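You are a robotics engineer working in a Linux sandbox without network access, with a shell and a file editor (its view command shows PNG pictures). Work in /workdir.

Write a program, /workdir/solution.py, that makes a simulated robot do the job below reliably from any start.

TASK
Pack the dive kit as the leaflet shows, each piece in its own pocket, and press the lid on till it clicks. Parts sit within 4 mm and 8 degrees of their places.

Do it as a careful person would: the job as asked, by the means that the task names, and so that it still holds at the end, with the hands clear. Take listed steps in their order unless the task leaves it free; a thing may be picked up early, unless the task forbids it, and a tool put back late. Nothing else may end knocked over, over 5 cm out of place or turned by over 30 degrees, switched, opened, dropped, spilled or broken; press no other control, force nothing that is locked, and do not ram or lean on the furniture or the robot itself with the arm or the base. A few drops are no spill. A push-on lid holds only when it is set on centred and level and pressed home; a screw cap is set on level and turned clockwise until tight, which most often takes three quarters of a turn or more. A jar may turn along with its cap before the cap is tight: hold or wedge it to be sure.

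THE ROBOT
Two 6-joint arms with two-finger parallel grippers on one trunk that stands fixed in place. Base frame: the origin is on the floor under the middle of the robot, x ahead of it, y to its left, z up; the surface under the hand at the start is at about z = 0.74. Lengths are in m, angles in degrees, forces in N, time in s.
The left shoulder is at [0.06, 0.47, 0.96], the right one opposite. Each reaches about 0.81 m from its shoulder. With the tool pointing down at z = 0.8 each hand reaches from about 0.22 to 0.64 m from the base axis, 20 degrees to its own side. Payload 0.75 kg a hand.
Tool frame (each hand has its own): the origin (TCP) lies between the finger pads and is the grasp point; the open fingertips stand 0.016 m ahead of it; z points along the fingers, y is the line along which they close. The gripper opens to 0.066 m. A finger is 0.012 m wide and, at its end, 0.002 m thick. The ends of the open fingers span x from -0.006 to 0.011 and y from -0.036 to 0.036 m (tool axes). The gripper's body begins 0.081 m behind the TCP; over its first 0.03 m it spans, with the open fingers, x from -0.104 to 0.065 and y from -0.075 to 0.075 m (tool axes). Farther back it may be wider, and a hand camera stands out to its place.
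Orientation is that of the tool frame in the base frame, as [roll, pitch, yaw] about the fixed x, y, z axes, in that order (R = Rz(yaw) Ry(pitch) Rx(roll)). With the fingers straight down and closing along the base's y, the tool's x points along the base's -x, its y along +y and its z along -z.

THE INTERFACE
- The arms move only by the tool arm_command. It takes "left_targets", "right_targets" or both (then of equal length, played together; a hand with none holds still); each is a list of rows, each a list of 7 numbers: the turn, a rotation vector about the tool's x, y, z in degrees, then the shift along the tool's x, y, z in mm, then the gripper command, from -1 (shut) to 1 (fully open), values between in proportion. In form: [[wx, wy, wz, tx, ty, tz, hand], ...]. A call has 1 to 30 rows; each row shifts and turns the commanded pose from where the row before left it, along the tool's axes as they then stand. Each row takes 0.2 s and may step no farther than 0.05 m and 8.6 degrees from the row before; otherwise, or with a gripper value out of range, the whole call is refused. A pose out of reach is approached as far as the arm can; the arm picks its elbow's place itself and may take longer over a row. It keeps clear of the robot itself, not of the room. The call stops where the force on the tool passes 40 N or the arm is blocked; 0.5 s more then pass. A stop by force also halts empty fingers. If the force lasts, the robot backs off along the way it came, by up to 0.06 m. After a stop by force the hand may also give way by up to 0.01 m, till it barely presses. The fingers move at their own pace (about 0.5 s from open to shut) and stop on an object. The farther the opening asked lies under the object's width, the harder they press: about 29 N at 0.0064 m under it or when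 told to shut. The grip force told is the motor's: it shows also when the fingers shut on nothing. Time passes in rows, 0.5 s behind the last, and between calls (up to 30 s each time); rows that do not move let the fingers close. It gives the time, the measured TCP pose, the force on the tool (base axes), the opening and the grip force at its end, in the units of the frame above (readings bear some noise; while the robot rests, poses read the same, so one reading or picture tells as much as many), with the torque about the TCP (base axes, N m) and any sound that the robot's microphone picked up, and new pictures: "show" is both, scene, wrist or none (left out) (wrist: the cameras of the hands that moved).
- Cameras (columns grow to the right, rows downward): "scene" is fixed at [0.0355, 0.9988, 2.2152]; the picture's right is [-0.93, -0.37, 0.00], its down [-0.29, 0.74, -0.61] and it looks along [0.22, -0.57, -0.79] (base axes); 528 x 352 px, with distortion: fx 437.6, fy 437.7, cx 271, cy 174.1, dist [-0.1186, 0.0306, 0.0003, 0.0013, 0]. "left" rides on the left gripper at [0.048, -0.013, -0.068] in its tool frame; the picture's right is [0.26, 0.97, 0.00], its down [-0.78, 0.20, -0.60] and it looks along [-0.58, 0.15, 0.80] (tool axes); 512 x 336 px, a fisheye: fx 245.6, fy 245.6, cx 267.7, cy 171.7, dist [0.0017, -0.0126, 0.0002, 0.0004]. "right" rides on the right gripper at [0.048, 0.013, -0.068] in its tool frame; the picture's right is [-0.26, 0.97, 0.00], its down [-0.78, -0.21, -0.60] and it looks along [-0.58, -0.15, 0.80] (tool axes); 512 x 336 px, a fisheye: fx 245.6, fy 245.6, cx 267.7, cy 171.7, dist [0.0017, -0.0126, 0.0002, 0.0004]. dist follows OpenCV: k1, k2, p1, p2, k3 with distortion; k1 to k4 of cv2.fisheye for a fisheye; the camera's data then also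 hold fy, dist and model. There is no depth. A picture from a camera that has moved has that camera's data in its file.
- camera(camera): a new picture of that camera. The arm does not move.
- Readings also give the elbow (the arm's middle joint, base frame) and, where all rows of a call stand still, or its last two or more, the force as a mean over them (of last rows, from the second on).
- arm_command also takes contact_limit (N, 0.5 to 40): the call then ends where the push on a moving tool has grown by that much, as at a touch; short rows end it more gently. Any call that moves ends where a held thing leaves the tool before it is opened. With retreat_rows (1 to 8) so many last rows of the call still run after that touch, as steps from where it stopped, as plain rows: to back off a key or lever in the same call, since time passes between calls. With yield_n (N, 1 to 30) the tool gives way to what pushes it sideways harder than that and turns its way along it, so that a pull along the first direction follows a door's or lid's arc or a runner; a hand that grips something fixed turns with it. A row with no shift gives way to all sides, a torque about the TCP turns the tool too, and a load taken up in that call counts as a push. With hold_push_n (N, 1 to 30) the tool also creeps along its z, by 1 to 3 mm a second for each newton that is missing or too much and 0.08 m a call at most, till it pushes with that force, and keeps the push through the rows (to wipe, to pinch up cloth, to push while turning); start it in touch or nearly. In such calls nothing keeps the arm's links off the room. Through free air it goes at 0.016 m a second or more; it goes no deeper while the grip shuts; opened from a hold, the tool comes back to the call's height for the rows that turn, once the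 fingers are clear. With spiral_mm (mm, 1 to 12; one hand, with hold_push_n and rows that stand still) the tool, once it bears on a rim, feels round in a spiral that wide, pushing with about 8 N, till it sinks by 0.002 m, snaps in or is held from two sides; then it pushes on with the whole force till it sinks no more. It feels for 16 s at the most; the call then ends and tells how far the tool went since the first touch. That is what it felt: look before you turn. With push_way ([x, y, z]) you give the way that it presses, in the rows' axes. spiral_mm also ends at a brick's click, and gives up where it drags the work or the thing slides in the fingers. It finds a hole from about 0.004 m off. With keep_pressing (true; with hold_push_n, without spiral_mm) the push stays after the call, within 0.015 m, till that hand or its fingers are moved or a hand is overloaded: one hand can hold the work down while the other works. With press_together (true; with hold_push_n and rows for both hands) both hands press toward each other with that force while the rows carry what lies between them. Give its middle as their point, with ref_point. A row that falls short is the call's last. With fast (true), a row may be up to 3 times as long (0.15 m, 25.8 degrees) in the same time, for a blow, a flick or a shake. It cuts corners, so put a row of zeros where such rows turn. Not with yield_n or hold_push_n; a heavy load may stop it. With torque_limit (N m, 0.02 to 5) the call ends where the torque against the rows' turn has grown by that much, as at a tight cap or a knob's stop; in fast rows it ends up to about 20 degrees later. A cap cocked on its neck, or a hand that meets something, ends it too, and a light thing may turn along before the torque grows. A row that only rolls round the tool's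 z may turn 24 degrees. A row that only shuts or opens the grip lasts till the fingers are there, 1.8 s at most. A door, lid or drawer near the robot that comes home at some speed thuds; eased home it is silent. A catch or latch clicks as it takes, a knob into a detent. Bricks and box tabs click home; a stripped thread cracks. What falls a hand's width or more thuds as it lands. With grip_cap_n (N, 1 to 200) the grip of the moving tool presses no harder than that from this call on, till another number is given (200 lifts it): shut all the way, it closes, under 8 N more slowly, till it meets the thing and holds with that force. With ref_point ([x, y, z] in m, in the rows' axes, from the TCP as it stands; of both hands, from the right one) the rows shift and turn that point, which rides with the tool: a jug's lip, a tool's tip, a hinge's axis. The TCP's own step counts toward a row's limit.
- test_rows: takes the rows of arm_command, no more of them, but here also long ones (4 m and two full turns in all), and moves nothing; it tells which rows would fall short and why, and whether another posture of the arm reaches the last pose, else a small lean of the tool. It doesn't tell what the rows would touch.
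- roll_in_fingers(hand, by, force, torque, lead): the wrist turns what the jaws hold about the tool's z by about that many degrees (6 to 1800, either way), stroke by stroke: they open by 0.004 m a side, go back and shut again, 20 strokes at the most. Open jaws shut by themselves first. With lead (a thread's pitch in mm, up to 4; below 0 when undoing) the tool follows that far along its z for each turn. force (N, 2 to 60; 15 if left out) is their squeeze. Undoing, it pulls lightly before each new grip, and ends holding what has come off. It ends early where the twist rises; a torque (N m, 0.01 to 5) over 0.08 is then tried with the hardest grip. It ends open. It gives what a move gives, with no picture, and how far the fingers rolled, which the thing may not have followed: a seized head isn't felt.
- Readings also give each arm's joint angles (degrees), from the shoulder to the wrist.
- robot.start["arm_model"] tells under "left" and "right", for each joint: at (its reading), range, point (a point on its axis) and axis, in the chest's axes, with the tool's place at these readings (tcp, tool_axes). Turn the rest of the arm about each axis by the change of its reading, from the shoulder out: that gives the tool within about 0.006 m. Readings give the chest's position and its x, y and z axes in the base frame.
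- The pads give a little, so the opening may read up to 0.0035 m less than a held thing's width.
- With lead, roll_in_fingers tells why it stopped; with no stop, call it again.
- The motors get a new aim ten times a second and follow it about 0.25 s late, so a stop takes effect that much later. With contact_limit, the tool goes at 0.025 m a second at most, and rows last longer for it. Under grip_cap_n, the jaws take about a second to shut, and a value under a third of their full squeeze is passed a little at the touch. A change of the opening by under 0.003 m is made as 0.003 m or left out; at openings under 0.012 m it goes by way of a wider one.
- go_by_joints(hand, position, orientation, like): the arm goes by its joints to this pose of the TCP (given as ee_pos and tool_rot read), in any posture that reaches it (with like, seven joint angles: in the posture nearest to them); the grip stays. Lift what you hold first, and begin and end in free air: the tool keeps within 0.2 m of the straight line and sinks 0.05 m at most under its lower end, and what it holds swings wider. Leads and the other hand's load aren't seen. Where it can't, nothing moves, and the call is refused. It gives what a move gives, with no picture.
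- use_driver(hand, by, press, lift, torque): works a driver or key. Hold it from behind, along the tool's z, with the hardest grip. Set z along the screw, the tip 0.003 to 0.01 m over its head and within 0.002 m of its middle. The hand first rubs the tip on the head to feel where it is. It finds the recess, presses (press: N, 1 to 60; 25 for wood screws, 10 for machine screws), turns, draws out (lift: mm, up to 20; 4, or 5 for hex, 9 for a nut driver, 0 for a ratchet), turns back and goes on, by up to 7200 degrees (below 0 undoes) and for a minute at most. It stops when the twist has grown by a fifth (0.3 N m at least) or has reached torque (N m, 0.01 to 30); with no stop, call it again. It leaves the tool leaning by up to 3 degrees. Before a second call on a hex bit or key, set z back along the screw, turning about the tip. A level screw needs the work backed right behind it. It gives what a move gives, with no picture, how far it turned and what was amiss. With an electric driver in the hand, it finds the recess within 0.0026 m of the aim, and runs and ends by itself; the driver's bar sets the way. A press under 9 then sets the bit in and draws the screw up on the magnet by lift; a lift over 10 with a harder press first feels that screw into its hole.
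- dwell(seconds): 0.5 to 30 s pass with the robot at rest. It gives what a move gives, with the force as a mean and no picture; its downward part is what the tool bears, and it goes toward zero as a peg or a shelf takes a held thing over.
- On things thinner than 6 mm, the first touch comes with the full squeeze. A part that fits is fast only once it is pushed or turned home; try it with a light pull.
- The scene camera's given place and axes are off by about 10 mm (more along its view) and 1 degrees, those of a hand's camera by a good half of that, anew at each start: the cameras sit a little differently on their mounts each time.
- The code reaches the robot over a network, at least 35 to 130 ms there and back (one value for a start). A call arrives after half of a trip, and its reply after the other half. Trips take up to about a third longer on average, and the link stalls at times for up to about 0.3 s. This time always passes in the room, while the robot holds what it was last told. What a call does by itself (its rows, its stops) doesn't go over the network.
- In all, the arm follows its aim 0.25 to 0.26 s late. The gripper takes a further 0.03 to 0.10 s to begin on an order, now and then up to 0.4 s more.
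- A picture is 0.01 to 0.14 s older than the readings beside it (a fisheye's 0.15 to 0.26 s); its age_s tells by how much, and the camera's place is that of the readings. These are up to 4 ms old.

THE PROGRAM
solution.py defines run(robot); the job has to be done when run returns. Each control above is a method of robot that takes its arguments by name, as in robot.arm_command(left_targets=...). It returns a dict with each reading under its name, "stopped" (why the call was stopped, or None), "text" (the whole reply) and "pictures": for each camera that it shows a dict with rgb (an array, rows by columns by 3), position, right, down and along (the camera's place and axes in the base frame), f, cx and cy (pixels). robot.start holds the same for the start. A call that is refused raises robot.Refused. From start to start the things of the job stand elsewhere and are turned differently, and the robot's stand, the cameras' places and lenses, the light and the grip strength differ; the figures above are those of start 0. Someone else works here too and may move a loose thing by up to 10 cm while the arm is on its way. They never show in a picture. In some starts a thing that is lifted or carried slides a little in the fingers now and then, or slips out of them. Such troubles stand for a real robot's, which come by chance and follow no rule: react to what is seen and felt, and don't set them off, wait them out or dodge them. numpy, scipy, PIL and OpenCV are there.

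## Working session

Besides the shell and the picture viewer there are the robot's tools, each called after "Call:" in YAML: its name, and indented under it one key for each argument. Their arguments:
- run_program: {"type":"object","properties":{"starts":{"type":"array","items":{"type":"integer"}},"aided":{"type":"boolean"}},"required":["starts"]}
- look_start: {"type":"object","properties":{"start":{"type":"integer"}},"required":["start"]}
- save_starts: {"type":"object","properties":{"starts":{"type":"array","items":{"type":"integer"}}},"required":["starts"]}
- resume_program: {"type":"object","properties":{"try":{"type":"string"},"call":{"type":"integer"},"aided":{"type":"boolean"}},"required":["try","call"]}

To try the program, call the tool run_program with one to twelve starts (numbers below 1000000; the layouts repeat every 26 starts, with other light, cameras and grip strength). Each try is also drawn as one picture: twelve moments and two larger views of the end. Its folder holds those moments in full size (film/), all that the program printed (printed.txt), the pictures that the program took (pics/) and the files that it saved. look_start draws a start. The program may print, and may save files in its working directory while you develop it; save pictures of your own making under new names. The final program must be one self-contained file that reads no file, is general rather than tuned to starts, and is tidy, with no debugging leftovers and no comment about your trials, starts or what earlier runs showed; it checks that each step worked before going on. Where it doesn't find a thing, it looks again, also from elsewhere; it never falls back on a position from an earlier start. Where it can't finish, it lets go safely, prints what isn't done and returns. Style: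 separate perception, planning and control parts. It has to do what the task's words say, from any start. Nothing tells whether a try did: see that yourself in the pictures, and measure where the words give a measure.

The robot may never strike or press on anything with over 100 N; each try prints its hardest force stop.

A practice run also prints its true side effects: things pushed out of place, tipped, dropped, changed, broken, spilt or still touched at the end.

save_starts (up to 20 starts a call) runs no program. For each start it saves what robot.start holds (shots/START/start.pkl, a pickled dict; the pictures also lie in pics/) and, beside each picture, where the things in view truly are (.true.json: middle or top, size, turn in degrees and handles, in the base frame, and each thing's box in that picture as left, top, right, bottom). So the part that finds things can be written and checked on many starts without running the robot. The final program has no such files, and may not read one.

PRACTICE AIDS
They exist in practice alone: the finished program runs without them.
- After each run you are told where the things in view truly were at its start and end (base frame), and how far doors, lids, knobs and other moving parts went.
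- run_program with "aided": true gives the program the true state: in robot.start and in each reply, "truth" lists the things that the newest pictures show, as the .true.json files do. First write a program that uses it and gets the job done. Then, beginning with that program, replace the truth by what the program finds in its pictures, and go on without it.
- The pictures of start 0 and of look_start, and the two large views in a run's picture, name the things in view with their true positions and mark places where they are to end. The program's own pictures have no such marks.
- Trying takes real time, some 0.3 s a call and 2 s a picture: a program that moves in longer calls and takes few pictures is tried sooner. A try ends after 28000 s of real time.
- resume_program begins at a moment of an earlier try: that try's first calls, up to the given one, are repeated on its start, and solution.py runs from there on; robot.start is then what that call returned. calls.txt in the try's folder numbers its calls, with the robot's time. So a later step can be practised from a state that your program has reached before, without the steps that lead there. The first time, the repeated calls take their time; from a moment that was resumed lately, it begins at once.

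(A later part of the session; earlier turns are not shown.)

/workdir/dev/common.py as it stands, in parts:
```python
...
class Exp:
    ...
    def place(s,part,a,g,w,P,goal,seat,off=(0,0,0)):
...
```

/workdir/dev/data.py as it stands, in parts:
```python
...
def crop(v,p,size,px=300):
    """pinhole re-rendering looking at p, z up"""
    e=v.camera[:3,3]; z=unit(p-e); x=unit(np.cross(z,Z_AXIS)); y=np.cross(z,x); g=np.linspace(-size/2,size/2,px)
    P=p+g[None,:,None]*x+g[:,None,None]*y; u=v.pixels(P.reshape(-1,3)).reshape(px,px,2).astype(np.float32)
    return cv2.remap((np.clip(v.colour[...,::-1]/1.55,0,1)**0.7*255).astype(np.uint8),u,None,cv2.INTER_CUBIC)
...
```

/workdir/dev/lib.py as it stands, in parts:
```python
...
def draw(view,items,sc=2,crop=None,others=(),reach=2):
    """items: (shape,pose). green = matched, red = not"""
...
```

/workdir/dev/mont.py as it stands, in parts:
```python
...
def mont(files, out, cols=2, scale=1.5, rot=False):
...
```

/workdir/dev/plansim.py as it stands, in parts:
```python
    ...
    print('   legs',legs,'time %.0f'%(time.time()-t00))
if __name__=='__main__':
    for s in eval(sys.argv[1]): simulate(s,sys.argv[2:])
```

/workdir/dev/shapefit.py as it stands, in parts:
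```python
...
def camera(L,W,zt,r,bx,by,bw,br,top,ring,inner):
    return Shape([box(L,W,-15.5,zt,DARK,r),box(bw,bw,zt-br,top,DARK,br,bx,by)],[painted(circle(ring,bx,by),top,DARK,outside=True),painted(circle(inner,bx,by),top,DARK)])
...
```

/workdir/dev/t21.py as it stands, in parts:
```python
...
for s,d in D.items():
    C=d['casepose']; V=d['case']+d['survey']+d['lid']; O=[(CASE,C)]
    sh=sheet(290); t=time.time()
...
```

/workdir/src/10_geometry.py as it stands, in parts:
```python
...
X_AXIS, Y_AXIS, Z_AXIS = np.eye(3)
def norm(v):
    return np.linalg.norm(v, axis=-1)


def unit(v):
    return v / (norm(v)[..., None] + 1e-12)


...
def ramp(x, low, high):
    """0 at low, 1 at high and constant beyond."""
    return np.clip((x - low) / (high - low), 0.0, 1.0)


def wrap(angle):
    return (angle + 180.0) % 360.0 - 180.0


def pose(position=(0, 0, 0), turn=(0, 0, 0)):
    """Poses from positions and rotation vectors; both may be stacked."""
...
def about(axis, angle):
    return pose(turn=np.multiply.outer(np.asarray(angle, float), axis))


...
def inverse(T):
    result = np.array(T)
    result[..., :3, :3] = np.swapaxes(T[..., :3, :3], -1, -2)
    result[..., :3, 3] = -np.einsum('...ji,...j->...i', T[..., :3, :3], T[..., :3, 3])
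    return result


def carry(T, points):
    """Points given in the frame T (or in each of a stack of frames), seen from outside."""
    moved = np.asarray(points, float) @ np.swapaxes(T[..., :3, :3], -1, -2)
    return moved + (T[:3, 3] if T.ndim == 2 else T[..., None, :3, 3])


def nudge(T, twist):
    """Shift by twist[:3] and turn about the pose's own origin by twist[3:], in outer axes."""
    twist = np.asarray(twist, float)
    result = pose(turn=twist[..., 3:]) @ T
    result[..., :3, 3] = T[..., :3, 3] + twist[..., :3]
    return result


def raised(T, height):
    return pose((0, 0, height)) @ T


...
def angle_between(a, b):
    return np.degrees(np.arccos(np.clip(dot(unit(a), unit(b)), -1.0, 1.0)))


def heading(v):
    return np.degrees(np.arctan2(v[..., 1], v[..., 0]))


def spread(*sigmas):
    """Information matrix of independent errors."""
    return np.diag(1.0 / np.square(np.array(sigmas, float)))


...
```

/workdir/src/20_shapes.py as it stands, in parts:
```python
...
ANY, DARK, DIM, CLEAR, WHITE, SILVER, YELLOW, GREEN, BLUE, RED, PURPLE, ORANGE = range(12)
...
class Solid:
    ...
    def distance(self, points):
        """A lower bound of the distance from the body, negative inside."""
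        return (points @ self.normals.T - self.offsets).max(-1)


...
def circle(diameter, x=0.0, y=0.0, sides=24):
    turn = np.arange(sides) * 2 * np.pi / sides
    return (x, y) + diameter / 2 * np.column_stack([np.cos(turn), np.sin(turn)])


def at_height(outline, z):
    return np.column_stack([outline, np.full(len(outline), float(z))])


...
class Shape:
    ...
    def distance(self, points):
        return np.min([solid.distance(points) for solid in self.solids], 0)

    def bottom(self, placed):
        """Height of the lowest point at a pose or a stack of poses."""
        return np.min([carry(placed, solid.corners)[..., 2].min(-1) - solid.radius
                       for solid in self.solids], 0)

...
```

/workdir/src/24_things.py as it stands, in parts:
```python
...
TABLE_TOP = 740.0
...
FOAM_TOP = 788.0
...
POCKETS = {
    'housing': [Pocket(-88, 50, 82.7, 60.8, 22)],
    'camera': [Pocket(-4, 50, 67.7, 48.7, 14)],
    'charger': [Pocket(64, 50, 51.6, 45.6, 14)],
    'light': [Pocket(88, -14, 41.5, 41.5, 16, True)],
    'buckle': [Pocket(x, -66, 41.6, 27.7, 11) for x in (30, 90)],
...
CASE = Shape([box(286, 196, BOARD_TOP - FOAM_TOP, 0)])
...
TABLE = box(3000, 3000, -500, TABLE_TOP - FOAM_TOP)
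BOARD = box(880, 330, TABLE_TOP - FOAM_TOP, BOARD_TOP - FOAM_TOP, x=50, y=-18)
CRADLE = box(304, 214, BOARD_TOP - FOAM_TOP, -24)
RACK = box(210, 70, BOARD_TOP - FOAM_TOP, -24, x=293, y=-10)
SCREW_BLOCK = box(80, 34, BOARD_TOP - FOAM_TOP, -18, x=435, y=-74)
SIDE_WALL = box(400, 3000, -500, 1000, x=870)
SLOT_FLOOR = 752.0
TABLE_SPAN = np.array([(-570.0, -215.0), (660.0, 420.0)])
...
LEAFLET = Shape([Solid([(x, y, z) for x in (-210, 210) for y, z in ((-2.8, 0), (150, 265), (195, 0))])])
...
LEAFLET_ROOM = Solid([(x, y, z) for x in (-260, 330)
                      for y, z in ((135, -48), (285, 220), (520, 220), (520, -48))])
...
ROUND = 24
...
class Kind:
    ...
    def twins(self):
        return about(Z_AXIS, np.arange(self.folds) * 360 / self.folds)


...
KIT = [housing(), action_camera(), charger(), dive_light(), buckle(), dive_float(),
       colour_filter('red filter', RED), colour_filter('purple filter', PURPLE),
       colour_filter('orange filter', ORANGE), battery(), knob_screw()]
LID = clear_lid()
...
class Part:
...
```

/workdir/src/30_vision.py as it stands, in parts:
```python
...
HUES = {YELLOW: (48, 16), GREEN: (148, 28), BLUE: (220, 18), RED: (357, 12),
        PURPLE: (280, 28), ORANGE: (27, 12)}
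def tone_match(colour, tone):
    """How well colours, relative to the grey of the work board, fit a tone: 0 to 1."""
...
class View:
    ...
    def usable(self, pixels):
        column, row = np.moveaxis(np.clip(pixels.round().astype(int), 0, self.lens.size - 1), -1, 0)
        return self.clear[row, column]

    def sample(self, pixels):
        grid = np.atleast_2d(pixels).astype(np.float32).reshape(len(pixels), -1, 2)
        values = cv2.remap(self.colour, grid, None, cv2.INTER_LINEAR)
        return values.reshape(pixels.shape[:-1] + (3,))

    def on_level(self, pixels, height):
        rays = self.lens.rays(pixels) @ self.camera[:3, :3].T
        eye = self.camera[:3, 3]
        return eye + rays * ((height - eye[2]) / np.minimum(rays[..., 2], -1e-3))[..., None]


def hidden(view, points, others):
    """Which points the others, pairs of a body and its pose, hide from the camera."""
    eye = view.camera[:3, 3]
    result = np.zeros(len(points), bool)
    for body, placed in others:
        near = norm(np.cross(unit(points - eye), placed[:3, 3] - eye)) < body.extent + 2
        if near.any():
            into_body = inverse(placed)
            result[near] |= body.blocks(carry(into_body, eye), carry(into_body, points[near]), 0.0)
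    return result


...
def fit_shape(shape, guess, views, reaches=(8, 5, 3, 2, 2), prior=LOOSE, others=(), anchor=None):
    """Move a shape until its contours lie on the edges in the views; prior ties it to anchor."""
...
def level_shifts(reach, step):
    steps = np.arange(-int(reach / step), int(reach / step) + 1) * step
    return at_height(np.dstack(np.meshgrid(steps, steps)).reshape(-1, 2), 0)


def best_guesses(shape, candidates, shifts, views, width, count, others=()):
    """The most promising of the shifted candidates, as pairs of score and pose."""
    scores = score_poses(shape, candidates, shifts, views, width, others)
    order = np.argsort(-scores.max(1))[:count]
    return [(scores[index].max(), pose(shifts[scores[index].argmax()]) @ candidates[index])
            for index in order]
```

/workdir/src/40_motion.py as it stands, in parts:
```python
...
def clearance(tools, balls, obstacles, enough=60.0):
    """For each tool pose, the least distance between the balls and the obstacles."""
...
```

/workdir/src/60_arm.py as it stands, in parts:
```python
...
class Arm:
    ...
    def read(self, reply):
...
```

```bash
cd /workdir; cat > src/36_parts.py <<'E'


# ======================================================================
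# Perception: the parts on the table
# ======================================================================

FOUND, GONE = 0.55, 0.3         # fit qualities above and below which a part is or is not there
LEVEL = spread(8, 8, 0.5, 0.3, 0.3, 10)
RESTING = spread(6, 6, 3, 6, 6, 10)
ANY_WAY_UP = pose(turn=Rotation.random(500, random_state=0).as_rotvec(degrees=True))


def needed(kind):
    return 1 if kind is LID else len(POCKETS[kind.name])


def telltale(view, pixels, tone):
    """How much the pixels look like a part of a tone; pale parts have dark patches too."""
    colour = view.sample(pixels)
    if tone not in (WHITE, SILVER):
        return tone_match(colour, tone)
    brighter = colour.min(-1) - view.sample(pixels, view.background)[..., 0]
    return np.maximum(ramp(brighter, 0.1, 0.25) * tone_match(colour, WHITE), tone_match(colour, DARK))


class Bench:
    """What is known about the things on the table."""

    def __init__(self, case):
        self.frame = self.case = case       # the case has a little play in its fixture
        self.leaflet = (LEAFLET_ROOM, case)
        self.parts = []

    def screens(self, but=None):
        """All that stands on the table, as pairs of a body and its pose."""
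        return ([(body, self.frame) for body in (CRADLE, RACK, SCREW_BLOCK)]
                + [(CASE, self.case), self.leaflet]
                + [(part.kind.shape, part.pose) for part in self.parts if part is not but])

    def obstacles(self, but=None):
        return [(body, self.frame) for body in (TABLE, BOARD, SIDE_WALL)] + self.screens(but)

    def level(self, points):
        """Height of the top that lies under each point."""
        local = carry(inverse(self.frame), points)[..., :2]
        return FOAM_TOP + np.max([
            np.where(((local > body.low[:2]) & (local < body.high[:2])).all(-1), body.high[2], -np.inf)
            for body in (TABLE, BOARD, RACK, SCREW_BLOCK, CASE)], 0)

    def hover(self, shape, placed):
        """How far a shape is above the tops under it, at a pose or a stack of poses."""
        centres, radii = shape.balls
        points = carry(placed, centres)
        return (points[..., 2] - radii - self.level(points)).min(-1)

    def of_kind(self, kind):
        return [part for part in self.parts if part.kind is kind]

    def missing(self):
        """The kinds that are not all accounted for, those that are easiest to tell first."""
        kinds = [kind for kind in (LID, *KIT) if len(self.of_kind(kind)) < needed(kind)]
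        return sorted(kinds, key=lambda kind: (kind.tone not in HUES, -kind.shape.size.prod()))

    def best_views(self, views, point, but=None, count=3):
        """The nearest of the views that show a place."""
        around = point + level_shifts(15, 15)
        screens = self.screens(but)
        worth = [(view.usable(view.pixels(around)) & ~hidden(view, around, screens)).mean() ** 2
                 / norm(view.camera[:3, 3] - point) for view in views]
        return [views[index] for index in np.argsort(worth)[::-1][:count] if worth[index] > 0.2 * max(worth)]

    def find_leaflet(self, views):
        candidates = self.frame @ pose((50, 210, TABLE_TOP - FOAM_TOP)) @ about(Z_AXIS, np.arange(-24, 25, 4))
        others = [(CASE, self.case)]
        fit = max((fit_shape(LEAFLET.shape if False else LEAFLET, guess, views, (12, 8, 5, 3, 2), LEVEL, others)
                   for _, guess in best_guesses(LEAFLET, candidates, level_shifts(110, 7), views[::2], 7, 2, others)),
                  key=lambda fit: fit.quality)
        if fit.quality > FOUND:
            self.leaflet = (LEAFLET, fit.pose)
        return fit.quality > FOUND

    def likely_spots(self, kind, views, count=8, cell=4.0):
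        """Places where the views agree on something of the kind's tone that is not yet known."""
        xs, ys = (np.arange(low, high, cell) for low, high in TABLE_SPAN.T)
        points = carry(self.frame, at_height(np.dstack(np.meshgrid(xs, ys)).reshape(-1, 2), 0))
        height = kind.shape.size[2] - 6 if kind is LID else 12.0
        points[:, 2] = self.level(points) + height
        screens = self.screens()
        free = np.all([body.distance(carry(inverse(placed), points)) > 3 for body, placed in screens], 0)
        votes, voters = np.zeros((2, len(points)))
        for view in views:
            eye = view.camera[:3, 3]
            near = np.flatnonzero(free & (norm(points - eye) < 550))
            if not len(near):
                continue
            pixels = view.pixels(points[near])
            weight = view.usable(pixels) * ramp(norm(points[near] - eye), 550, 200)
            vote = weight * telltale(view, pixels, kind.tone)
            sights = points[near[vote > 0]] - eye
            behind = eye + sights * (1 - (height - 2) / sights[:, 2:])
            weight[vote > 0] *= ~hidden(view, behind, screens, 2.0)
            votes[near] += vote * (weight > 0)
            voters[near] += weight
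        share = cv2.GaussianBlur((votes / (voters + 0.2)).reshape(len(ys), -1), (0, 0), 5 / cell)
        peaks = np.flatnonzero((share == cv2.dilate(share, np.ones((9, 9)))) & (share > 0.15))
        return list(points[peaks[np.argsort(-share.flat[peaks])[:count]]])

    def rack_spots(self):
        return list(carry(self.frame, [(x, RACK.corners[:, 1].mean(), RACK.high[2] + 10)
                                       for x in np.arange(RACK.low[0] + 25, RACK.high[0], 32)]))

    def resting_poses(self, kind, spot, rests):
        """The rests, turned every way, on the top under a spot; in the rack also in its slots."""
        level = self.level(spot)
        around = self.level(spot + level_shifts(16, 8))
        levels = [around[np.abs(around - level) < 10].mean()]
        if level == FOAM_TOP + RACK.high[2]:
            levels.append(SLOT_FLOOR)
        poses = []
        for level, rest in itertools.product(levels, rests):
            period = 360 / kind.folds if abs(rest[2, 2]) > 0.9 else 360
            turns = about(Z_AXIS, np.arange(0, period, 7.5 if kind.shape.extent > 50 else 15))
            poses += list(pose((*spot[:2], level - kind.shape.bottom(rest))) @ turns @ rest)
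        return poses

    def tipped_poses(self, shape, placed):
        """A pose tipped every way, as over an edge, and let down till it touches."""
        tips = [(0, 0, 0, *(tilt * np.array(way)), turn) for tilt in (12, 25)
                for way in circle(2, sides=8) for turn in (-8, 8)]
        poses = nudge(placed, tips)
        poses[:, 2, 3] -= self.hover(shape, poses)
        return poses

    def levelled(self, kind, placed):
        """The nearest pose in which the part lies flat on a top, if there is one."""
        ups = np.array([rest[2, :3] for rest in kind.rests]) @ np.swapaxes(kind.twins[:, :3, :3], 1, 2)
        ups = ups.reshape(-1, 3) @ placed[:3, :3].T
        up = ups[ups[:, 2].argmax()]
        flat = nudge(placed, (0, 0, 0, *unit(np.cross(up, Z_AXIS)) * angle_between(up, Z_AXIS)))
        drops = np.array([self.hover(kind.shape, flat), kind.shape.bottom(flat) - SLOT_FLOOR])
        drop = drops[0 if drops[0] > -6 else 1]
        return raised(flat, -drop) if angle_between(up, Z_AXIS) < 14 and abs(drop) < 6 else None

    def fit_resting(self, kind, guess, views, but=None, reaches=(8, 5, 3, 2, 2)):
        """Fit a part freely, then flat on its top, which stands unless it suits the views worse."""
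        others = self.screens(but)
        fit = fit_shape(kind.shape, guess, views, reaches, RESTING, others)
        flat = self.levelled(kind, fit.pose)
        if flat is not None:
            level = fit_shape(kind.shape, flat, views, (3, 2, 2), LEVEL, others)
            if level.quality > fit.quality - 0.06:
                return level
        return fit

    def merit(self, kind, fit, but=None):
        """A fit's quality, less if the part would float or be stuck in another thing."""
        others = [(part.kind.shape, part.pose) for part in self.parts if part is not but]
        room = clearance(fit.pose[None], kind.shape.balls, others, 5.0)[0]
        floating = min(self.hover(kind.shape, fit.pose), room)
        sunk = TABLE_TOP - kind.shape.bottom(fit.pose)
        return fit.quality - 0.3 * ramp(floating, 2, 12) - 0.5 * ramp(max(-room, sunk), 2, 8)

    def identify(self, kind, spot, views, but=None, thorough=False):
        """The best fit of a kind about a spot, with its merit; thorough also tries odd ways to lie."""
        views = self.best_views(views, spot, but)
        others, shape = self.screens(but), kind.shape

        def best_of(candidates, reach, count):
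            guesses = best_guesses(shape, candidates, level_shifts(reach, 3), views, 3, count, others)
            fits = [self.fit_resting(kind, guess, views, but) for score, guess in guesses if score > 0.1]
            return [(self.merit(kind, fit, but), fit.pose) for fit in fits]

        def leader(results):
            return max(results, key=lambda result: result[0], default=(0.0, None))

        rests = kind.rests if thorough else kind.rests[:kind.usual_rests]
        reach = 45 if kind.shape.extent > 50 else 12 + 0.4 * kind.shape.extent
        best = leader(best_of(self.resting_poses(kind, spot, rests), reach, 2 + 2 * len(rests)))
        if 0.25 < best[0] < 0.8 and kind is not LID:
            best = leader([best] + best_of(self.tipped_poses(shape, best[1]), 9, 4))
        if thorough and best[0] < 0.65 and kind is not LID:
            poses = pose(spot) @ ANY_WAY_UP
            poses[:, 2, 3] -= self.hover(shape, poses)
            best = leader([best] + best_of(poses, 15, 8))
        return best

    def search(self, views, extra_spots=(), thorough=False):
        """Look for all that is missing."""
        for kind in self.missing():
            spots = self.likely_spots(kind, views) + list(extra_spots)
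            if kind.shape.size[1] < 12:
                spots += self.rack_spots()
            results = []
            for spot in spots:
                if not any(kind.shape.distance(carry(inverse(placed), spot)) < 4
                           for merit, placed in results if merit > FOUND):
                    results.append(self.identify(kind, spot, views, thorough=thorough))
                if sum(merit > 0.8 for merit, _ in results) + len(self.of_kind(kind)) >= needed(kind):
                    break
            for merit, placed in sorted(results, key=lambda result: -result[0]):
                if merit > FOUND and len(self.of_kind(kind)) < needed(kind) and all(
                        norm(part.pose[:3, 3] - placed[:3, 3]) > 10 for part in self.parts):
                    self.parts.append(Part(kind, placed, quality=merit))
E
sed -i 's/LEAFLET.shape if False else LEAFLET/LEAFLET/' src/36_parts.py
python - <<'E'
p='/workdir/src/30_vision.py'; s=open(p).read()
s=s.replace('''    def sample(self, pixels):
        grid = np.atleast_2d(pixels).astype(np.float32).reshape(len(pixels), -1, 2)
        values = cv2.remap(self.colour, grid, None, cv2.INTER_LINEAR)
        return values.reshape(pixels.shape[:-1] + (3,))

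    def on_level(self, pixels, height):
        rays = self.lens.rays(pixels) @ self.camera[:3, :3].T
        eye = self.camera[:3, 3]
        return eye + rays * ((height - eye[2]) / np.minimum(rays[..., 2], -1e-3))[..., None]
''','''    def sample(self, pixels, image=None):
        flat = pixels.astype(np.float32).reshape(-1, 2)
        grid = np.resize(flat, (len(flat) // 1000 + 1, 1000, 2))
        values = cv2.remap(self.colour if image is None else image, grid, None, cv2.INTER_LINEAR)
        return values.reshape(1000 * len(grid), -1)[:len(flat)].reshape(pixels.shape[:-1] + (-1,))

    @cached_property
    def background(self):
        """How pale the surroundings of each pixel are."""
        pale = np.where(self.clear, self.colour.min(2), 1.0)
        return cv2.medianBlur(np.clip(128 * pale, 0, 255).astype(np.uint8), 81) / np.float32(128)
''')
s=s.replace("def hidden(view, points, others):","def hidden(view, points, others, margin=0.0):").replace("carry(into_body, points[near]), 0.0)","carry(into_body, points[near]), margin)")
open(p,'w').write(s)
E
cat > dev/t22.py <<'E'
from data import *
D=views()
KN={k.name:k for k in KIT+[LID]}
def kind_of(name): return ([k for n,k in KN.items() if n in name]+[None])[0]
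def report(B,truth):
    for t in truth:
        k=kind_of(t['name'])
        if k is None: continue
        c=np.array(t['centre'])*1000; P=B.of_kind(k)
        if not P: print('   MISSING',t['name'],c,t['tilt']); continue
        p=min(P,key=lambda p:norm(p.pose[:3,3]-c)); e=p.pose[:3,3]-c; tl=angle_between(p.pose[:3,2],Z_AXIS); dy=wrap(k.folds*(heading(p.pose[:3,0])-t['yaw']))/k.folds
        bad=norm(e)>3 or abs(tl-t['tilt'])>5 or (t['tilt']<45 and k.folds<ROUND and abs(dy)>4)
        print('   %-14s q%.2f'%(k.name,p.quality),e.round(1),'yaw %.1f tilt %.0f/%d'%(dy,tl,t['tilt']),'<<<<<' if bad else '')
if __name__=='__main__':
  for s,d in D.items():
    C=d['casepose']; B=Bench(C); t=time.time(); print(s,B.find_leaflet(d['case']),(inverse(C)@B.leaflet[1])[:3,3],time.time()-t)
    idf=B.identify
    def ident(kind,spot,*a,**k):
        t=time.time(); r=idf(kind,spot,*a,**k); 
        if '-v' in sys.argv: print('      ',kind.name,spot.round(0),'%.2f'%r[0],None if r[1] is None else r[1][:3,3].round(0),'%.1fs'%(time.time()-t))
        return r
    B.identify=ident
    t=time.time(); B.search(d['survey']+d['lid']+d['case']); print(time.time()-t); report(B,d['truth'])
E
cd dev; python t22.py -v
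```

```text
0 True [ 71.43 238.13 -47.73] 2.532386302947998
       float [ 427. -260.  760.] 0.93 [ 389. -280.  762.] 1.9s
       light [ 315. -188.  752.] 0.83 [ 315. -201.  760.] 0.1s
       buckle [ 555. -472.  752.] 0.92 [ 554. -475.  757.] 0.5s
       buckle [ 335. -360.  760.] 0.91 [ 337. -359.  762.] 0.5s
       red filter [ 483. -212.  776.] 0.86 [ 500. -210.  774.] 0.5s
       purple filter [ 487. -248.  776.] 0.94 [ 500. -241.  774.] 0.5s
       orange filter [ 507. -180.  776.] 0.92 [ 500. -180.  774.] 0.6s
       lid [295. 268. 796.] 0.01 [289. 302. 770.] 2.1s
       lid [295.   4. 796.] 0.10 [247. -43. 779.] 1.9s
       lid [483.  48. 844.] 0.25 [514.  25. 818.] 2.2s
       lid [295. 228. 796.] -0.26 [243. 252. 766.] 2.0s
       lid [511. 304. 804.] 0.92 [495. 302. 779.] 2.1s
       housing [491.  24. 800.] 0.15 [521.  20. 809.] 1.0s
       housing [475. 112. 800.] 0.29 [498. 105. 807.] 1.4s
       housing [491.  48. 800.] 0.27 [498.  56. 809.] 1.4s
       housing [495.  -4. 800.] 0.23 [498. -11. 806.] 1.0s
       housing [479.  88. 800.] 0.29 [498. 105. 807.] 1.4s
       housing [535.  12. 800.] 0.24 [565.  38. 808.] 1.0s
       housing [455. -60. 800.] 0.24 [460. -76. 807.] 1.0s
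       housing [563. 132. 800.] 0.28 [549. 115. 808.] 1.5s
       camera [491.  24. 800.] 0.21 [482.  49. 804.] 1.0s
       camera [491.  48. 800.] 0.30 [477.  55. 804.] 1.4s
       camera [495.  -4. 800.] 0.34 [509. -20. 803.] 1.3s
       camera [479. 112. 800.] 0.38 [489. 112. 806.] 1.4s
       camera [483.  84. 800.] 0.30 [478.  89. 807.] 1.4s
       camera [ 627. -332.  760.] 0.95 [ 651. -320.  764.] 0.9s
       charger [491.  24. 800.] 0.23 [511.  30. 799.] 0.5s
       charger [475. 112. 800.] 0.19 [450. 100. 797.] 0.5s
       charger [491.  48. 800.] 0.13 [467.  63. 803.] 0.5s
       charger [495.  -4. 800.] 0.13 [493. -24. 800.] 0.4s
       charger [479.  88. 800.] 0.17 [474. 105. 803.] 0.5s
       charger [535.  12. 800.] 0.14 [552.  12. 803.] 0.5s
       charger [455. -60. 800.] 0.15 [454. -59. 802.] 0.5s
       charger [563. 132. 800.] 0.24 [553. 113. 802.] 0.5s
       screw [491.  24. 800.] 0.23 [502.  46. 801.] 0.8s
       screw [491.  48. 800.] 0.23 [497.  59. 801.] 0.8s
       screw [495.  -4. 800.] 0.21 [491.  -1. 801.] 0.7s
       screw [479. 112. 800.] 0.32 [489. 135. 800.] 1.3s
       screw [483.  84. 800.] 0.24 [488.  91. 801.] 0.8s
       screw [ 483. -456.  760.] 0.94 [ 482. -464.  760.] 0.7s
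       screw [507. -52. 800.] 0.23 [497. -56. 801.] 0.8s
       screw [459. -64. 800.] 0.19 [443. -50. 801.] 0.8s
       battery [491.  24. 800.] 0.17 [511.  24. 808.] 1.3s
       battery [475. 112. 800.] 0.15 [459.  99. 794.] 1.4s
       battery [491.  48. 800.] 0.14 [469.  71. 794.] 1.3s
       battery [495.  -4. 800.] 0.24 [509.  12. 802.] 1.2s
       battery [479.  88. 800.] 0.13 [459.  72. 794.] 1.3s
       battery [535.  12. 800.] 0.29 [553.   7. 793.] 1.6s
       battery [455. -60. 800.] 0.24 [435. -64. 804.] 1.2s
       battery [563. 132. 800.] 0.25 [571. 144. 799.] 1.3s
       battery [ 500. -183.  774.] 0.34 [ 473. -191.  783.] 2.4s
       battery [ 500. -215.  774.] 0.69 [ 488. -197.  768.] 0.8s
       battery [ 500. -247.  774.] 0.59 [ 485. -249.  786.] 0.8s
       battery [ 500. -279.  774.] 0.59 [ 473. -253.  785.] 2.2s
       battery [ 500. -311.  774.] 0.93 [ 500. -315.  769.] 2.0s
       battery [ 500. -343.  774.] 0.77 [ 500. -345.  769.] 2.4s
68.91293811798096
   MISSING silver housing [ 610. -190.  768.] 0
   camera         q0.95 [0.7 0.1 0.8] yaw -0.2 tilt 0/0 
   MISSING twin charger [ 640. -449.  762.] 0
   float          q0.93 [-0.2 -0.8  0.5] yaw 0.5 tilt 0/0 
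   light          q0.83 [ 0.1 -1.3  0.1] yaw 2.3 tilt 19/20 
   buckle         q0.91 [ 0.3 -0.4  0.6] yaw -0.8 tilt 0/0 
   buckle         q0.92 [ 1.  -0.7 -0.8] yaw -0.4 tilt 13/15 
   red filter     q0.86 [-0.1  0.   0.3] yaw -0.6 tilt 0/0 
   purple filter  q0.94 [-0.  -0.7 -0. ] yaw -0.3 tilt 0/0 
   orange filter  q0.92 [-0.2 -0.1  0.3] yaw -0.4 tilt 0/0 
   battery        q0.77 [-82.9  31.3   4. ] yaw 2.7 tilt 0/0 <<<<<
   battery        q0.93 [0.3 0.4 0. ] yaw -0.1 tilt 0/0 
   battery        q0.77 [ 0.1  0.3 -0. ] yaw -1.3 tilt 0/0 
   screw          q0.94 [ 71.1 122.8  -1.5] yaw 1.0 tilt 90/180 <<<<<
   screw          q0.94 [ 0.1 -0.2 -0.5] yaw 0.0 tilt 90/90 
   lid            q0.92 [ 19.6 -22.7  -0.2] yaw 0.1 tilt 0/0 <<<<<
9 True [ 73.38 213.9  -47.56] 2.1372334957122803
       float [425. -24. 760.] 0.87 [407.  17. 762.] 1.6s
       light [ 433. -316.  760.] 0.79 [ 446. -313.  763.] 0.4s
       buckle [ 605. -496.  752.] 0.94 [ 605. -499.  753.] 0.4s
       buckle [ 397. -228.  760.] 0.84 [ 393. -227.  761.] 0.4s
       red filter [ 537. -216.  776.] 0.88 [ 550. -211.  774.] 0.5s
       purple filter [ 533. -244.  776.] 0.90 [ 551. -241.  774.] 0.5s
       orange filter [ 553. -184.  776.] 0.92 [ 550. -180.  774.] 0.5s
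       lid [577. 308. 804.] 0.97 [550. 308. 779.] 1.9s
       housing [541.  20. 800.] 0.16 [562.  35. 808.] 0.9s
       housing [541.  48. 800.] 0.22 [536.  72. 808.] 0.9s
       housing [549.  80. 800.] 0.30 [540.  91. 821.] 1.3s
       housing [545.  -8. 800.] 0.15 [578.  18. 808.] 0.9s
       housing [513. -72. 800.] 0.30 [510. -77. 807.] 1.3s
       housing [609. -64. 800.] 0.26 [625. -29. 808.] 1.3s
       housing [553. -64. 800.] 0.23 [571. -76. 807.] 1.0s
       housing [553. 112. 800.] 0.32 [536.  98. 807.] 1.3s
       camera [541.  20. 800.] 0.18 [529.  17. 804.] 0.9s
       camera [541.  48. 800.] 0.26 [530.  51. 803.] 1.3s
       camera [549.  80. 800.] 0.38 [530.  90. 803.] 1.4s
       camera [545.  -8. 800.] 0.21 [533. -30. 803.] 0.9s
       camera [549. 112. 800.] 0.40 [545. 125. 812.] 1.3s
       camera [529. 112. 800.] 0.26 [524. 132. 803.] 1.4s
       camera [ 633. -328.  760.] 0.95 [ 625. -301.  764.] 1.0s
       charger [541.  20. 800.] 0.12 [553.  44. 803.] 0.5s
       charger [541.  48. 800.] 0.15 [553.  32. 803.] 0.5s
       charger [549.  80. 800.] 0.20 [556. 106. 798.] 0.5s
       charger [545.  -8. 800.] 0.11 [571. -28. 802.] 0.5s
       charger [513. -72. 800.] 0.11 [508. -72. 802.] 0.5s
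       charger [609. -64. 800.] 0.20 [606. -38. 802.] 0.5s
       charger [553. -64. 800.] 0.13 [575. -37. 802.] 0.5s
       charger [553. 112. 800.] 0.18 [529. 110. 802.] 0.5s
       screw [541.  20. 800.] 0.21 [551.   7. 801.] 0.7s
       screw [541.  48. 800.] 0.24 [548.  70. 810.] 0.8s
       screw [549.  80. 800.] 0.21 [561.  91. 800.] 0.7s
       screw [545.  -8. 800.] 0.23 [554.  -7. 799.] 0.7s
       screw [549. 112. 800.] 0.34 [557. 101. 810.] 1.0s
       screw [529. 112. 800.] 0.22 [524. 134. 801.] 0.7s
       screw [609. -80. 800.] 0.28 [626. -61. 801.] 1.1s
       screw [561. -52. 800.] 0.22 [545. -63. 804.] 0.7s
       battery [541.  20. 800.] 0.18 [558.  42. 808.] 1.2s
       battery [541.  48. 800.] 0.17 [566.  37. 803.] 1.2s
       battery [549.  80. 800.] 0.21 [570.  99. 793.] 1.2s
       battery [545.  -8. 800.] 0.15 [546.  -1. 805.] 1.2s
       battery [513. -72. 800.] 0.22 [496. -64. 793.] 1.2s
       battery [609. -64. 800.] 0.32 [603. -43. 789.] 1.4s
       battery [553. -64. 800.] 0.18 [547. -63. 793.] 1.2s
       battery [553. 112. 800.] 0.21 [571.  98. 806.] 1.3s
       battery [ 550. -183.  774.] 0.31 [ 538. -165.  778.] 2.3s
       battery [ 550. -215.  774.] 0.77 [ 535. -195.  776.] 1.5s
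       battery [ 550. -247.  774.] 0.39 [ 558. -223.  783.] 2.3s
       battery [ 550. -279.  774.] 0.43 [ 549. -297.  777.] 2.3s
       battery [ 550. -311.  774.] 0.85 [ 550. -315.  769.] 2.0s
       battery [ 550. -343.  774.] 0.79 [ 550. -345.  769.] 2.4s
60.99662685394287
   MISSING silver housing [ 694. -168.  768.] 0
   camera         q0.95 [0.1 0.1 0.8] yaw 0.0 tilt 0/0 
   MISSING twin charger [ 505. -561.  754.] 0
   float          q0.87 [0.  0.1 0. ] yaw 0.2 tilt 0/0 
   light          q0.79 [-0.3 -0.1  0.5] yaw -1.0 tilt 0/0 
   buckle         q0.94 [-0.3  0.   0. ] yaw -0.6 tilt 0/0 
   buckle         q0.84 [-0.  -0.   0.2] yaw -0.2 tilt 0/0 
   red filter     q0.88 [ 0.5 -0.5 -0.2] yaw -0.5 tilt 0/0 
   purple filter  q0.90 [ 0.6 -0.8 -0.3] yaw -0.8 tilt 0/0 
   orange filter  q0.92 [ 0.1 -0.2 -0.1] yaw -0.6 tilt 0/0 
   battery        q0.79 [-174.6   67.3   24.2] yaw -87.6 tilt 0/90 <<<<<
   battery        q0.85 [ 0.4  0.2 -0.1] yaw 0.6 tilt 0/0 
   battery        q0.79 [0.4 0.3 0.2] yaw -0.6 tilt 0/0 
   MISSING black knob screw [ 431. -391.  761.] 90
   MISSING black knob screw [ 782. -411.  749.] 72
   lid            q0.97 [ 0.4 -0.   0.1] yaw -0.0 tilt 0/0 
13 True [ 50.9  173.21 -47.51] 2.2765679359436035
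       float [ 281. -202.  760.] 0.84 [ 319. -207.  762.] 1.8s
       light [ 321. -558.  752.] 0.75 [ 328. -572.  755.] 0.4s
       buckle [ 713. -342.  752.] 0.95 [ 720. -339.  753.] 0.4s
       buckle [ 285. -362.  760.] 0.81 [ 288. -358.  761.] 0.4s
       red filter [ 441. -270.  776.] 0.93 [ 450. -260.  774.] 0.5s
       purple filter [ 437. -310.  776.] 0.91 [ 450. -290.  774.] 0.5s
       orange filter [ 465. -234.  776.] 0.94 [ 450. -230.  774.] 0.5s
       lid [485. 258. 804.] 0.89 [450. 258. 779.] 2.0s
       housing [449. -54. 800.] 0.15 [474. -63. 808.] 0.9s
       housing [445. -26. 800.] 0.18 [429. -34. 807.] 0.9s
       housing [445.  -2. 800.] 0.18 [458.   3. 806.] 0.9s
       housing [429.  62. 800.] 0.33 [448.  73. 807.] 1.3s
       housing [433.  38. 800.] 0.25 [411.  53. 809.] 1.0s
       housing [453. -90. 800.] 0.18 [427. -73. 810.] 1.0s
       housing [ 509. -114.  800.] 0.22 [535. -84. 808.] 0.9s
       housing [489. -86. 800.] 0.21 [517. -73. 807.] 1.0s
       camera [449. -54. 800.] 0.16 [438. -81. 804.] 0.9s
       camera [445. -26. 800.] 0.22 [460.   1. 804.] 0.9s
       camera [445.  -2. 800.] 0.27 [417. -28. 804.] 1.3s
       camera [429.  62. 800.] 0.35 [441.  65. 804.] 1.3s
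       camera [433.  38. 800.] 0.34 [441.  65. 804.] 1.3s
       camera [ 345. -454.  760.] 0.25 [ 361. -439.  765.] 1.2s
       camera [ 481. -122.  800.] 0.27 [ 461. -132.  802.] 1.3s
       camera [ 305. -274.  760.] 0.01 [ 317. -252.  763.] 0.9s
       charger [449. -54. 800.] 0.13 [468. -28. 803.] 0.4s
       charger [445. -26. 800.] 0.13 [470. -24. 802.] 0.4s
       charger [445.  -2. 800.] 0.20 [470.  -7. 804.] 0.4s
       charger [429.  62. 800.] 0.23 [423.  81. 803.] 0.5s
       charger [433.  38. 800.] 0.17 [424.  57. 802.] 0.5s
       charger [453. -90. 800.] 0.10 [ 448. -100.  802.] 0.4s
       charger [ 509. -114.  800.] 0.19 [516. -91. 801.] 0.4s
       charger [489. -86. 800.] 0.18 [513. -79. 802.] 0.5s
       screw [449. -54. 800.] 0.22 [470. -74. 801.] 0.7s
       screw [445. -26. 800.] 0.31 [451. -16. 810.] 1.1s
       screw [445.  -2. 800.] 0.24 [447.  -2. 801.] 0.7s
       screw [429.  62. 800.] 0.30 [445.  42. 801.] 1.1s
       screw [433.  38. 800.] 0.30 [438.  42. 801.] 1.0s
       screw [ 345. -454.  760.] 0.91 [ 339. -440.  760.] 0.7s
       screw [ 481. -122.  800.] 0.28 [ 486. -101.  801.] 1.1s
       screw [ 305. -274.  760.] 0.92 [ 316. -268.  760.] 0.7s
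       battery [449. -54. 800.] 0.20 [472. -63. 800.] 1.3s
       battery [445. -26. 800.] 0.14 [437. -22. 804.] 1.2s
       battery [445.  -2. 800.] 0.29 [469. -11. 785.] 1.5s
       battery [429.  62. 800.] 0.30 [409.  65. 809.] 1.6s
       battery [433.  38. 800.] 0.23 [414.  39. 804.] 1.2s
       battery [453. -90. 800.] 0.19 [ 447. -112.  793.] 1.3s
       battery [ 509. -114.  800.] 0.31 [ 509. -101.  798.] 1.6s
       battery [489. -86. 800.] 0.36 [494. -76. 798.] 1.5s
       battery [ 450. -233.  774.] 0.33 [ 438. -214.  780.] 2.4s
       battery [ 450. -265.  774.] 0.34 [ 467. -244.  783.] 1.5s
       battery [ 450. -297.  774.] 0.42 [ 468. -275.  784.] 2.3s
       battery [ 450. -329.  774.] 0.27 [ 437. -314.  769.] 2.2s
       battery [ 450. -361.  774.] 0.34 [ 436. -379.  781.] 2.3s
       battery [ 450. -393.  774.] 0.43 [ 426. -410.  777.] 2.2s
63.18214774131775
   MISSING silver housing [ 575. -257.  768.] 0
   MISSING kit camera [ 635. -443.  760.] 7
   MISSING twin charger [ 481. -526.  759.] 11
   float          q0.84 [ 0.   0.1 -0. ] yaw -0.1 tilt 0/0 
   light          q0.75 [ 0.9 -1.1 -0.1] yaw -4.6 tilt 0/0 
   buckle         q0.81 [ 0.2 -0.   0.2] yaw -0.8 tilt 0/0 
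   buckle         q0.95 [ 1.1 -1.4 -0.1] yaw 0.7 tilt 0/0 
   red filter     q0.93 [ 0.3 -0.2 -0.3] yaw -0.6 tilt 0/0 
   purple filter  q0.91 [ 0.2 -0.4 -0.3] yaw -0.4 tilt 0/0 
   orange filter  q0.94 [ 0.1 -0.1 -0. ] yaw -0.7 tilt 0/0 
   MISSING white battery [ 567. -542.  756.] 90
   MISSING white battery [ 398. -359.  765.] 0
   MISSING white battery [ 430. -440.  765.] 0
   screw          q0.91 [ 0.5 -1.1 -0.7] yaw 0.4 tilt 90/90 
   screw          q0.92 [-0.1 -0.1 -0.5] yaw 0.7 tilt 90/90 
   lid            q0.89 [-0.2 -0.1 -0.2] yaw 0.1 tilt 0/0 
```

```bash
cd /workdir; python - <<'E'
p='/workdir/src/36_parts.py'; s=open(p).read()
s=s.replace('''        votes, voters = np.zeros((2, len(points)))
''','''        if kind.tone not in HUES:
            free &= points[:, 2] < FOAM_TOP + height
        votes, voters = np.zeros((2, len(points)))
''')
s=s.replace('''                spots += self.rack_spots()
''','''                spots += [spot for spot in self.rack_spots()
                          if all(norm(part.pose[:3, 3] - spot) > 15 for part in self.parts)]
''')
open(p,'w').write(s)
p='/workdir/dev/t22.py'; s=open(p).read()
s=s.replace("if '-v' in sys.argv: print(","if '-v' in sys.argv and kind.tone not in HUES: print(")
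s=s.replace("        print('   %-14s q","        if bad or '-a' in sys.argv or p.quality<0.7: print('   %-14s q")
open(p,'w').write(s)
E
cd dev; python t22.py -v
```

```text
0 True [ 71.43 238.13 -47.73] 2.2104804515838623
       lid [295. 268. 796.] 0.01 [289. 302. 770.] 1.8s
       lid [295.   4. 796.] 0.10 [247. -43. 779.] 1.8s
       lid [295. 228. 796.] -0.26 [243. 252. 766.] 1.7s
       lid [511. 304. 804.] 0.92 [495. 302. 779.] 1.9s
       housing [ 627. -332.  760.] 0.30 [ 653. -326.  768.] 1.2s
       housing [ 483. -456.  760.] 0.23 [ 477. -482.  768.] 0.9s
       housing [ 667. -316.  752.] 0.09 [ 654. -320.  760.] 0.8s
       housing [ 651. -460.  752.] 0.34 [ 637. -429.  765.] 1.2s
       housing [ 411. -584.  752.] 0.13 [ 407. -615.  760.] 0.8s
       housing [ 435. -380.  782.] 0.38 [ 458. -357.  793.] 1.3s
       housing [ 615. -168.  760.] 0.81 [ 612. -190.  769.] 0.9s
       camera [ 627. -332.  760.] 0.95 [ 651. -320.  764.] 0.9s
       charger [ 483. -456.  760.] 0.23 [ 475. -446.  755.] 0.4s
       charger [ 651. -460.  752.] 0.91 [ 641. -449.  762.] 0.5s
       screw [ 483. -456.  760.] 0.94 [ 482. -464.  760.] 0.7s
       screw [ 411. -584.  752.] 0.93 [ 411. -586.  762.] 0.7s
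       battery [ 435. -380.  782.] 0.36 [ 435. -381.  772.] 1.5s
       battery [ 591. -376.  760.] 0.71 [ 584. -376.  765.] 1.7s
       battery [ 519. -288.  776.] 0.87 [ 500. -315.  769.] 2.1s
       battery [ 471. -288.  776.] 0.54 [ 470. -252.  787.] 2.5s
       battery [ 491. -300.  776.] 0.89 [ 500. -315.  769.] 2.2s
       battery [295.   8. 752.] 0.15 [292.  29. 757.] 1.3s
       battery [639. 112. 760.] 0.13 [629. 135. 767.] 1.3s
       battery [639.  88. 760.] 0.13 [635. 107. 753.] 1.3s
       battery [ 500. -279.  774.] 0.59 [ 473. -253.  785.] 2.3s
       battery [ 500. -343.  774.] 0.77 [ 500. -345.  769.] 2.4s
44.22328519821167
   screw          q0.93 [0.3 0.8 0.1] yaw -1.9 tilt 175/180 <<<<<
   lid            q0.92 [ 19.6 -22.7  -0.2] yaw 0.1 tilt 0/0 <<<<<
9 True [ 73.38 213.9  -47.56] 2.1805105209350586
       lid [577. 308. 804.] 0.97 [550. 308. 779.] 2.1s
       housing [ 637. -296.  760.] 0.38 [ 613. -306.  770.] 1.3s
       housing [ 633. -328.  760.] 0.41 [ 618. -303.  770.] 1.2s
       housing [ 769. -416.  752.] 0.24 [ 752. -427.  760.] 0.9s
       housing [ 417. -400.  760.] 0.34 [ 401. -390.  782.] 1.2s
       housing [ 609. -328.  760.] 0.32 [ 613. -307.  768.] 1.3s
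       housing [ 481. -396.  782.] 0.34 [ 496. -396.  790.] 1.3s
       housing [ 653. -176.  760.] 0.73 [ 694. -168.  768.] 1.4s
       housing [ 497. -564.  752.] 0.39 [ 522. -562.  760.] 1.3s
       camera [ 633. -328.  760.] 0.95 [ 625. -301.  764.] 0.9s
       charger [ 769. -416.  752.] 0.23 [ 743. -414.  757.] 0.4s
       charger [ 417. -400.  760.] 0.25 [ 399. -404.  763.] 0.8s
       charger [ 481. -396.  782.] 0.19 [ 489. -389.  784.] 0.4s
       charger [ 497. -564.  752.] 0.93 [ 505. -561.  754.] 0.4s
       screw [ 769. -416.  752.] 0.86 [ 782. -411.  749.] 0.7s
       screw [ 417. -400.  760.] 0.94 [ 431. -391.  761.] 0.7s
       battery [ 481. -396.  782.] 0.38 [ 501. -371.  775.] 1.5s
       battery [629. 600. 752.] 0.39 [620. 619. 746.] 1.7s
       battery [ 393. -440.  760.] 0.52 [ 379. -399.  768.] 1.5s
       battery [ 717. -412.  752.] 0.71 [ 725. -412.  746.] 1.7s
       battery [ 573. -312.  776.] 0.82 [ 569. -323.  757.] 2.1s
       battery [689. 116. 760.] 0.19 [687. 102. 747.] 1.2s
       battery [ 429. -444.  760.] 0.19 [ 437. -444.  744.] 1.1s
       battery [689. -68. 760.] 0.21 [668. -69. 770.] 1.3s
       battery [ 550. -279.  774.] 0.43 [ 549. -297.  777.] 2.5s
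       battery [ 550. -311.  774.] 0.85 [ 550. -315.  769.] 2.2s
       battery [ 550. -343.  774.] 0.79 [ 550. -345.  769.] 2.6s
44.694255113601685
   battery        q0.82 [-156.3   89.3   12.5] yaw 2.1 tilt 90/90 <<<<<
13 True [ 50.9  173.21 -47.51] 2.344656229019165
       lid [485. 258. 804.] 0.89 [450. 258. 779.] 2.1s
       housing [ 345. -454.  760.] 0.36 [ 396. -455.  786.] 1.3s
       housing [ 493. -526.  752.] 0.32 [ 472. -514.  761.] 1.2s
       housing [ 305. -274.  760.] 0.29 [ 301. -290.  783.] 1.3s
       housing [ 613. -454.  752.] 0.28 [ 626. -445.  762.] 1.2s
       housing [ 561. -542.  752.] 0.26 [ 534. -546.  760.] 1.3s
       housing [ 397. -366.  760.] 0.33 [ 421. -376.  791.] 1.2s
       housing [513. 550. 752.] 0.51 [532. 592. 760.] 1.4s
       housing [ 573. -222.  760.] 0.73 [ 575. -257.  768.] 1.4s
       camera [ 345. -454.  760.] 0.25 [ 361. -439.  765.] 1.2s
       camera [ 305. -274.  760.] 0.01 [ 317. -252.  763.] 1.0s
       camera [ 613. -454.  752.] 0.76 [ 635. -444.  761.] 1.4s
       camera [ 397. -366.  760.] 0.27 [ 407. -389.  762.] 1.3s
       camera [ 557. -542.  752.] 0.23 [ 538. -535.  756.] 0.9s
       camera [ 417. -430.  760.] 0.23 [ 422. -401.  760.] 0.9s
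       camera [245.  -2. 752.] 0.27 [224.  -8. 755.] 1.3s
       camera [ 493. -542.  752.] 0.20 [ 473. -522.  757.] 0.9s
       charger [ 345. -454.  760.] 0.66 [ 376. -437.  788.] 0.7s
       charger [ 493. -526.  752.] 0.95 [ 481. -527.  760.] 0.4s
       screw [ 345. -454.  760.] 0.91 [ 339. -440.  760.] 0.7s
       screw [ 305. -274.  760.] 0.92 [ 316. -268.  760.] 0.7s
       battery [ 561. -542.  752.] 0.70 [ 567. -543.  756.] 1.5s
       battery [ 397. -366.  760.] 0.69 [ 398. -359.  765.] 1.6s
       battery [513. 550. 752.] 0.37 [509. 570. 756.] 1.6s
       battery [ 417. -434.  760.] 0.78 [ 430. -440.  765.] 1.5s
       battery [ 609. -466.  752.] 0.18 [ 611. -441.  746.] 1.1s
       battery [ 425. -346.  776.] 0.71 [ 398. -359.  765.] 2.3s
       battery [ 389. -478.  782.] 0.50 [ 387. -478.  767.] 1.4s
       battery [ 389. -454.  782.] 0.31 [ 387. -457.  768.] 1.4s
       battery [ 450. -329.  774.] 0.27 [ 437. -314.  769.] 2.4s
       battery [ 450. -361.  774.] 0.34 [ 436. -379.  781.] 2.4s
       battery [ 450. -393.  774.] 0.43 [ 426. -410.  777.] 2.3s
52.25792384147644
```

```bash
cd /workdir/dev; cat > t23.py <<'E'
from t22 import *
ims=[]
for s,d in D.items():
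    B=Bench(d['casepose'])
    for t,V in d['parts']:
        if 'battery' not in t['name'] or (s==0 and t['centre'][1]>-0.33): continue
        k=kind_of(t['name']); c=np.array(t['centre'])*1000; m,P=B.identify(k,c,V); print(s,c,t['tilt'],len(V),'%.2f'%m,P[:3,3]-c)
        for v in V[:3]:
            ims.append(crop(v,c,64,280)); 
        ims.append(cv2.resize(draw(V[0],[(k.shape,P)],sc=3,crop=100,others=B.screens()),(280,280)))
mont(ims[:28],'/workdir/view/a.png',8,0.85)
E
python t23.py
```

```text
0 [ 583. -376.  765.] 0 4 0.60 [ 0.96 -0.12 -0.25]
0 [ 500. -345.  769.] 0 4 0.85 [ 0.61 -0.54  0.17]
9 [ 725. -412.  745.] 90 4 0.85 [ 0.27 -0.04  0.43]
9 [ 550. -345.  769.] 0 4 0.83 [-0.13  0.14 -0.22]
9 [ 550. -315.  769.] 0 4 0.78 [ 0.06  0.24 -0.03]
13 [ 567. -542.  756.] 90 4 0.81 [ 0.21 -0.6   0.63]
13 [ 430. -440.  765.] 0 4 0.66 [ 0.27 -0.58  0.35]
13 [ 398. -359.  765.] 0 4 0.68 [ 0.3  -0.43  0.55]
```

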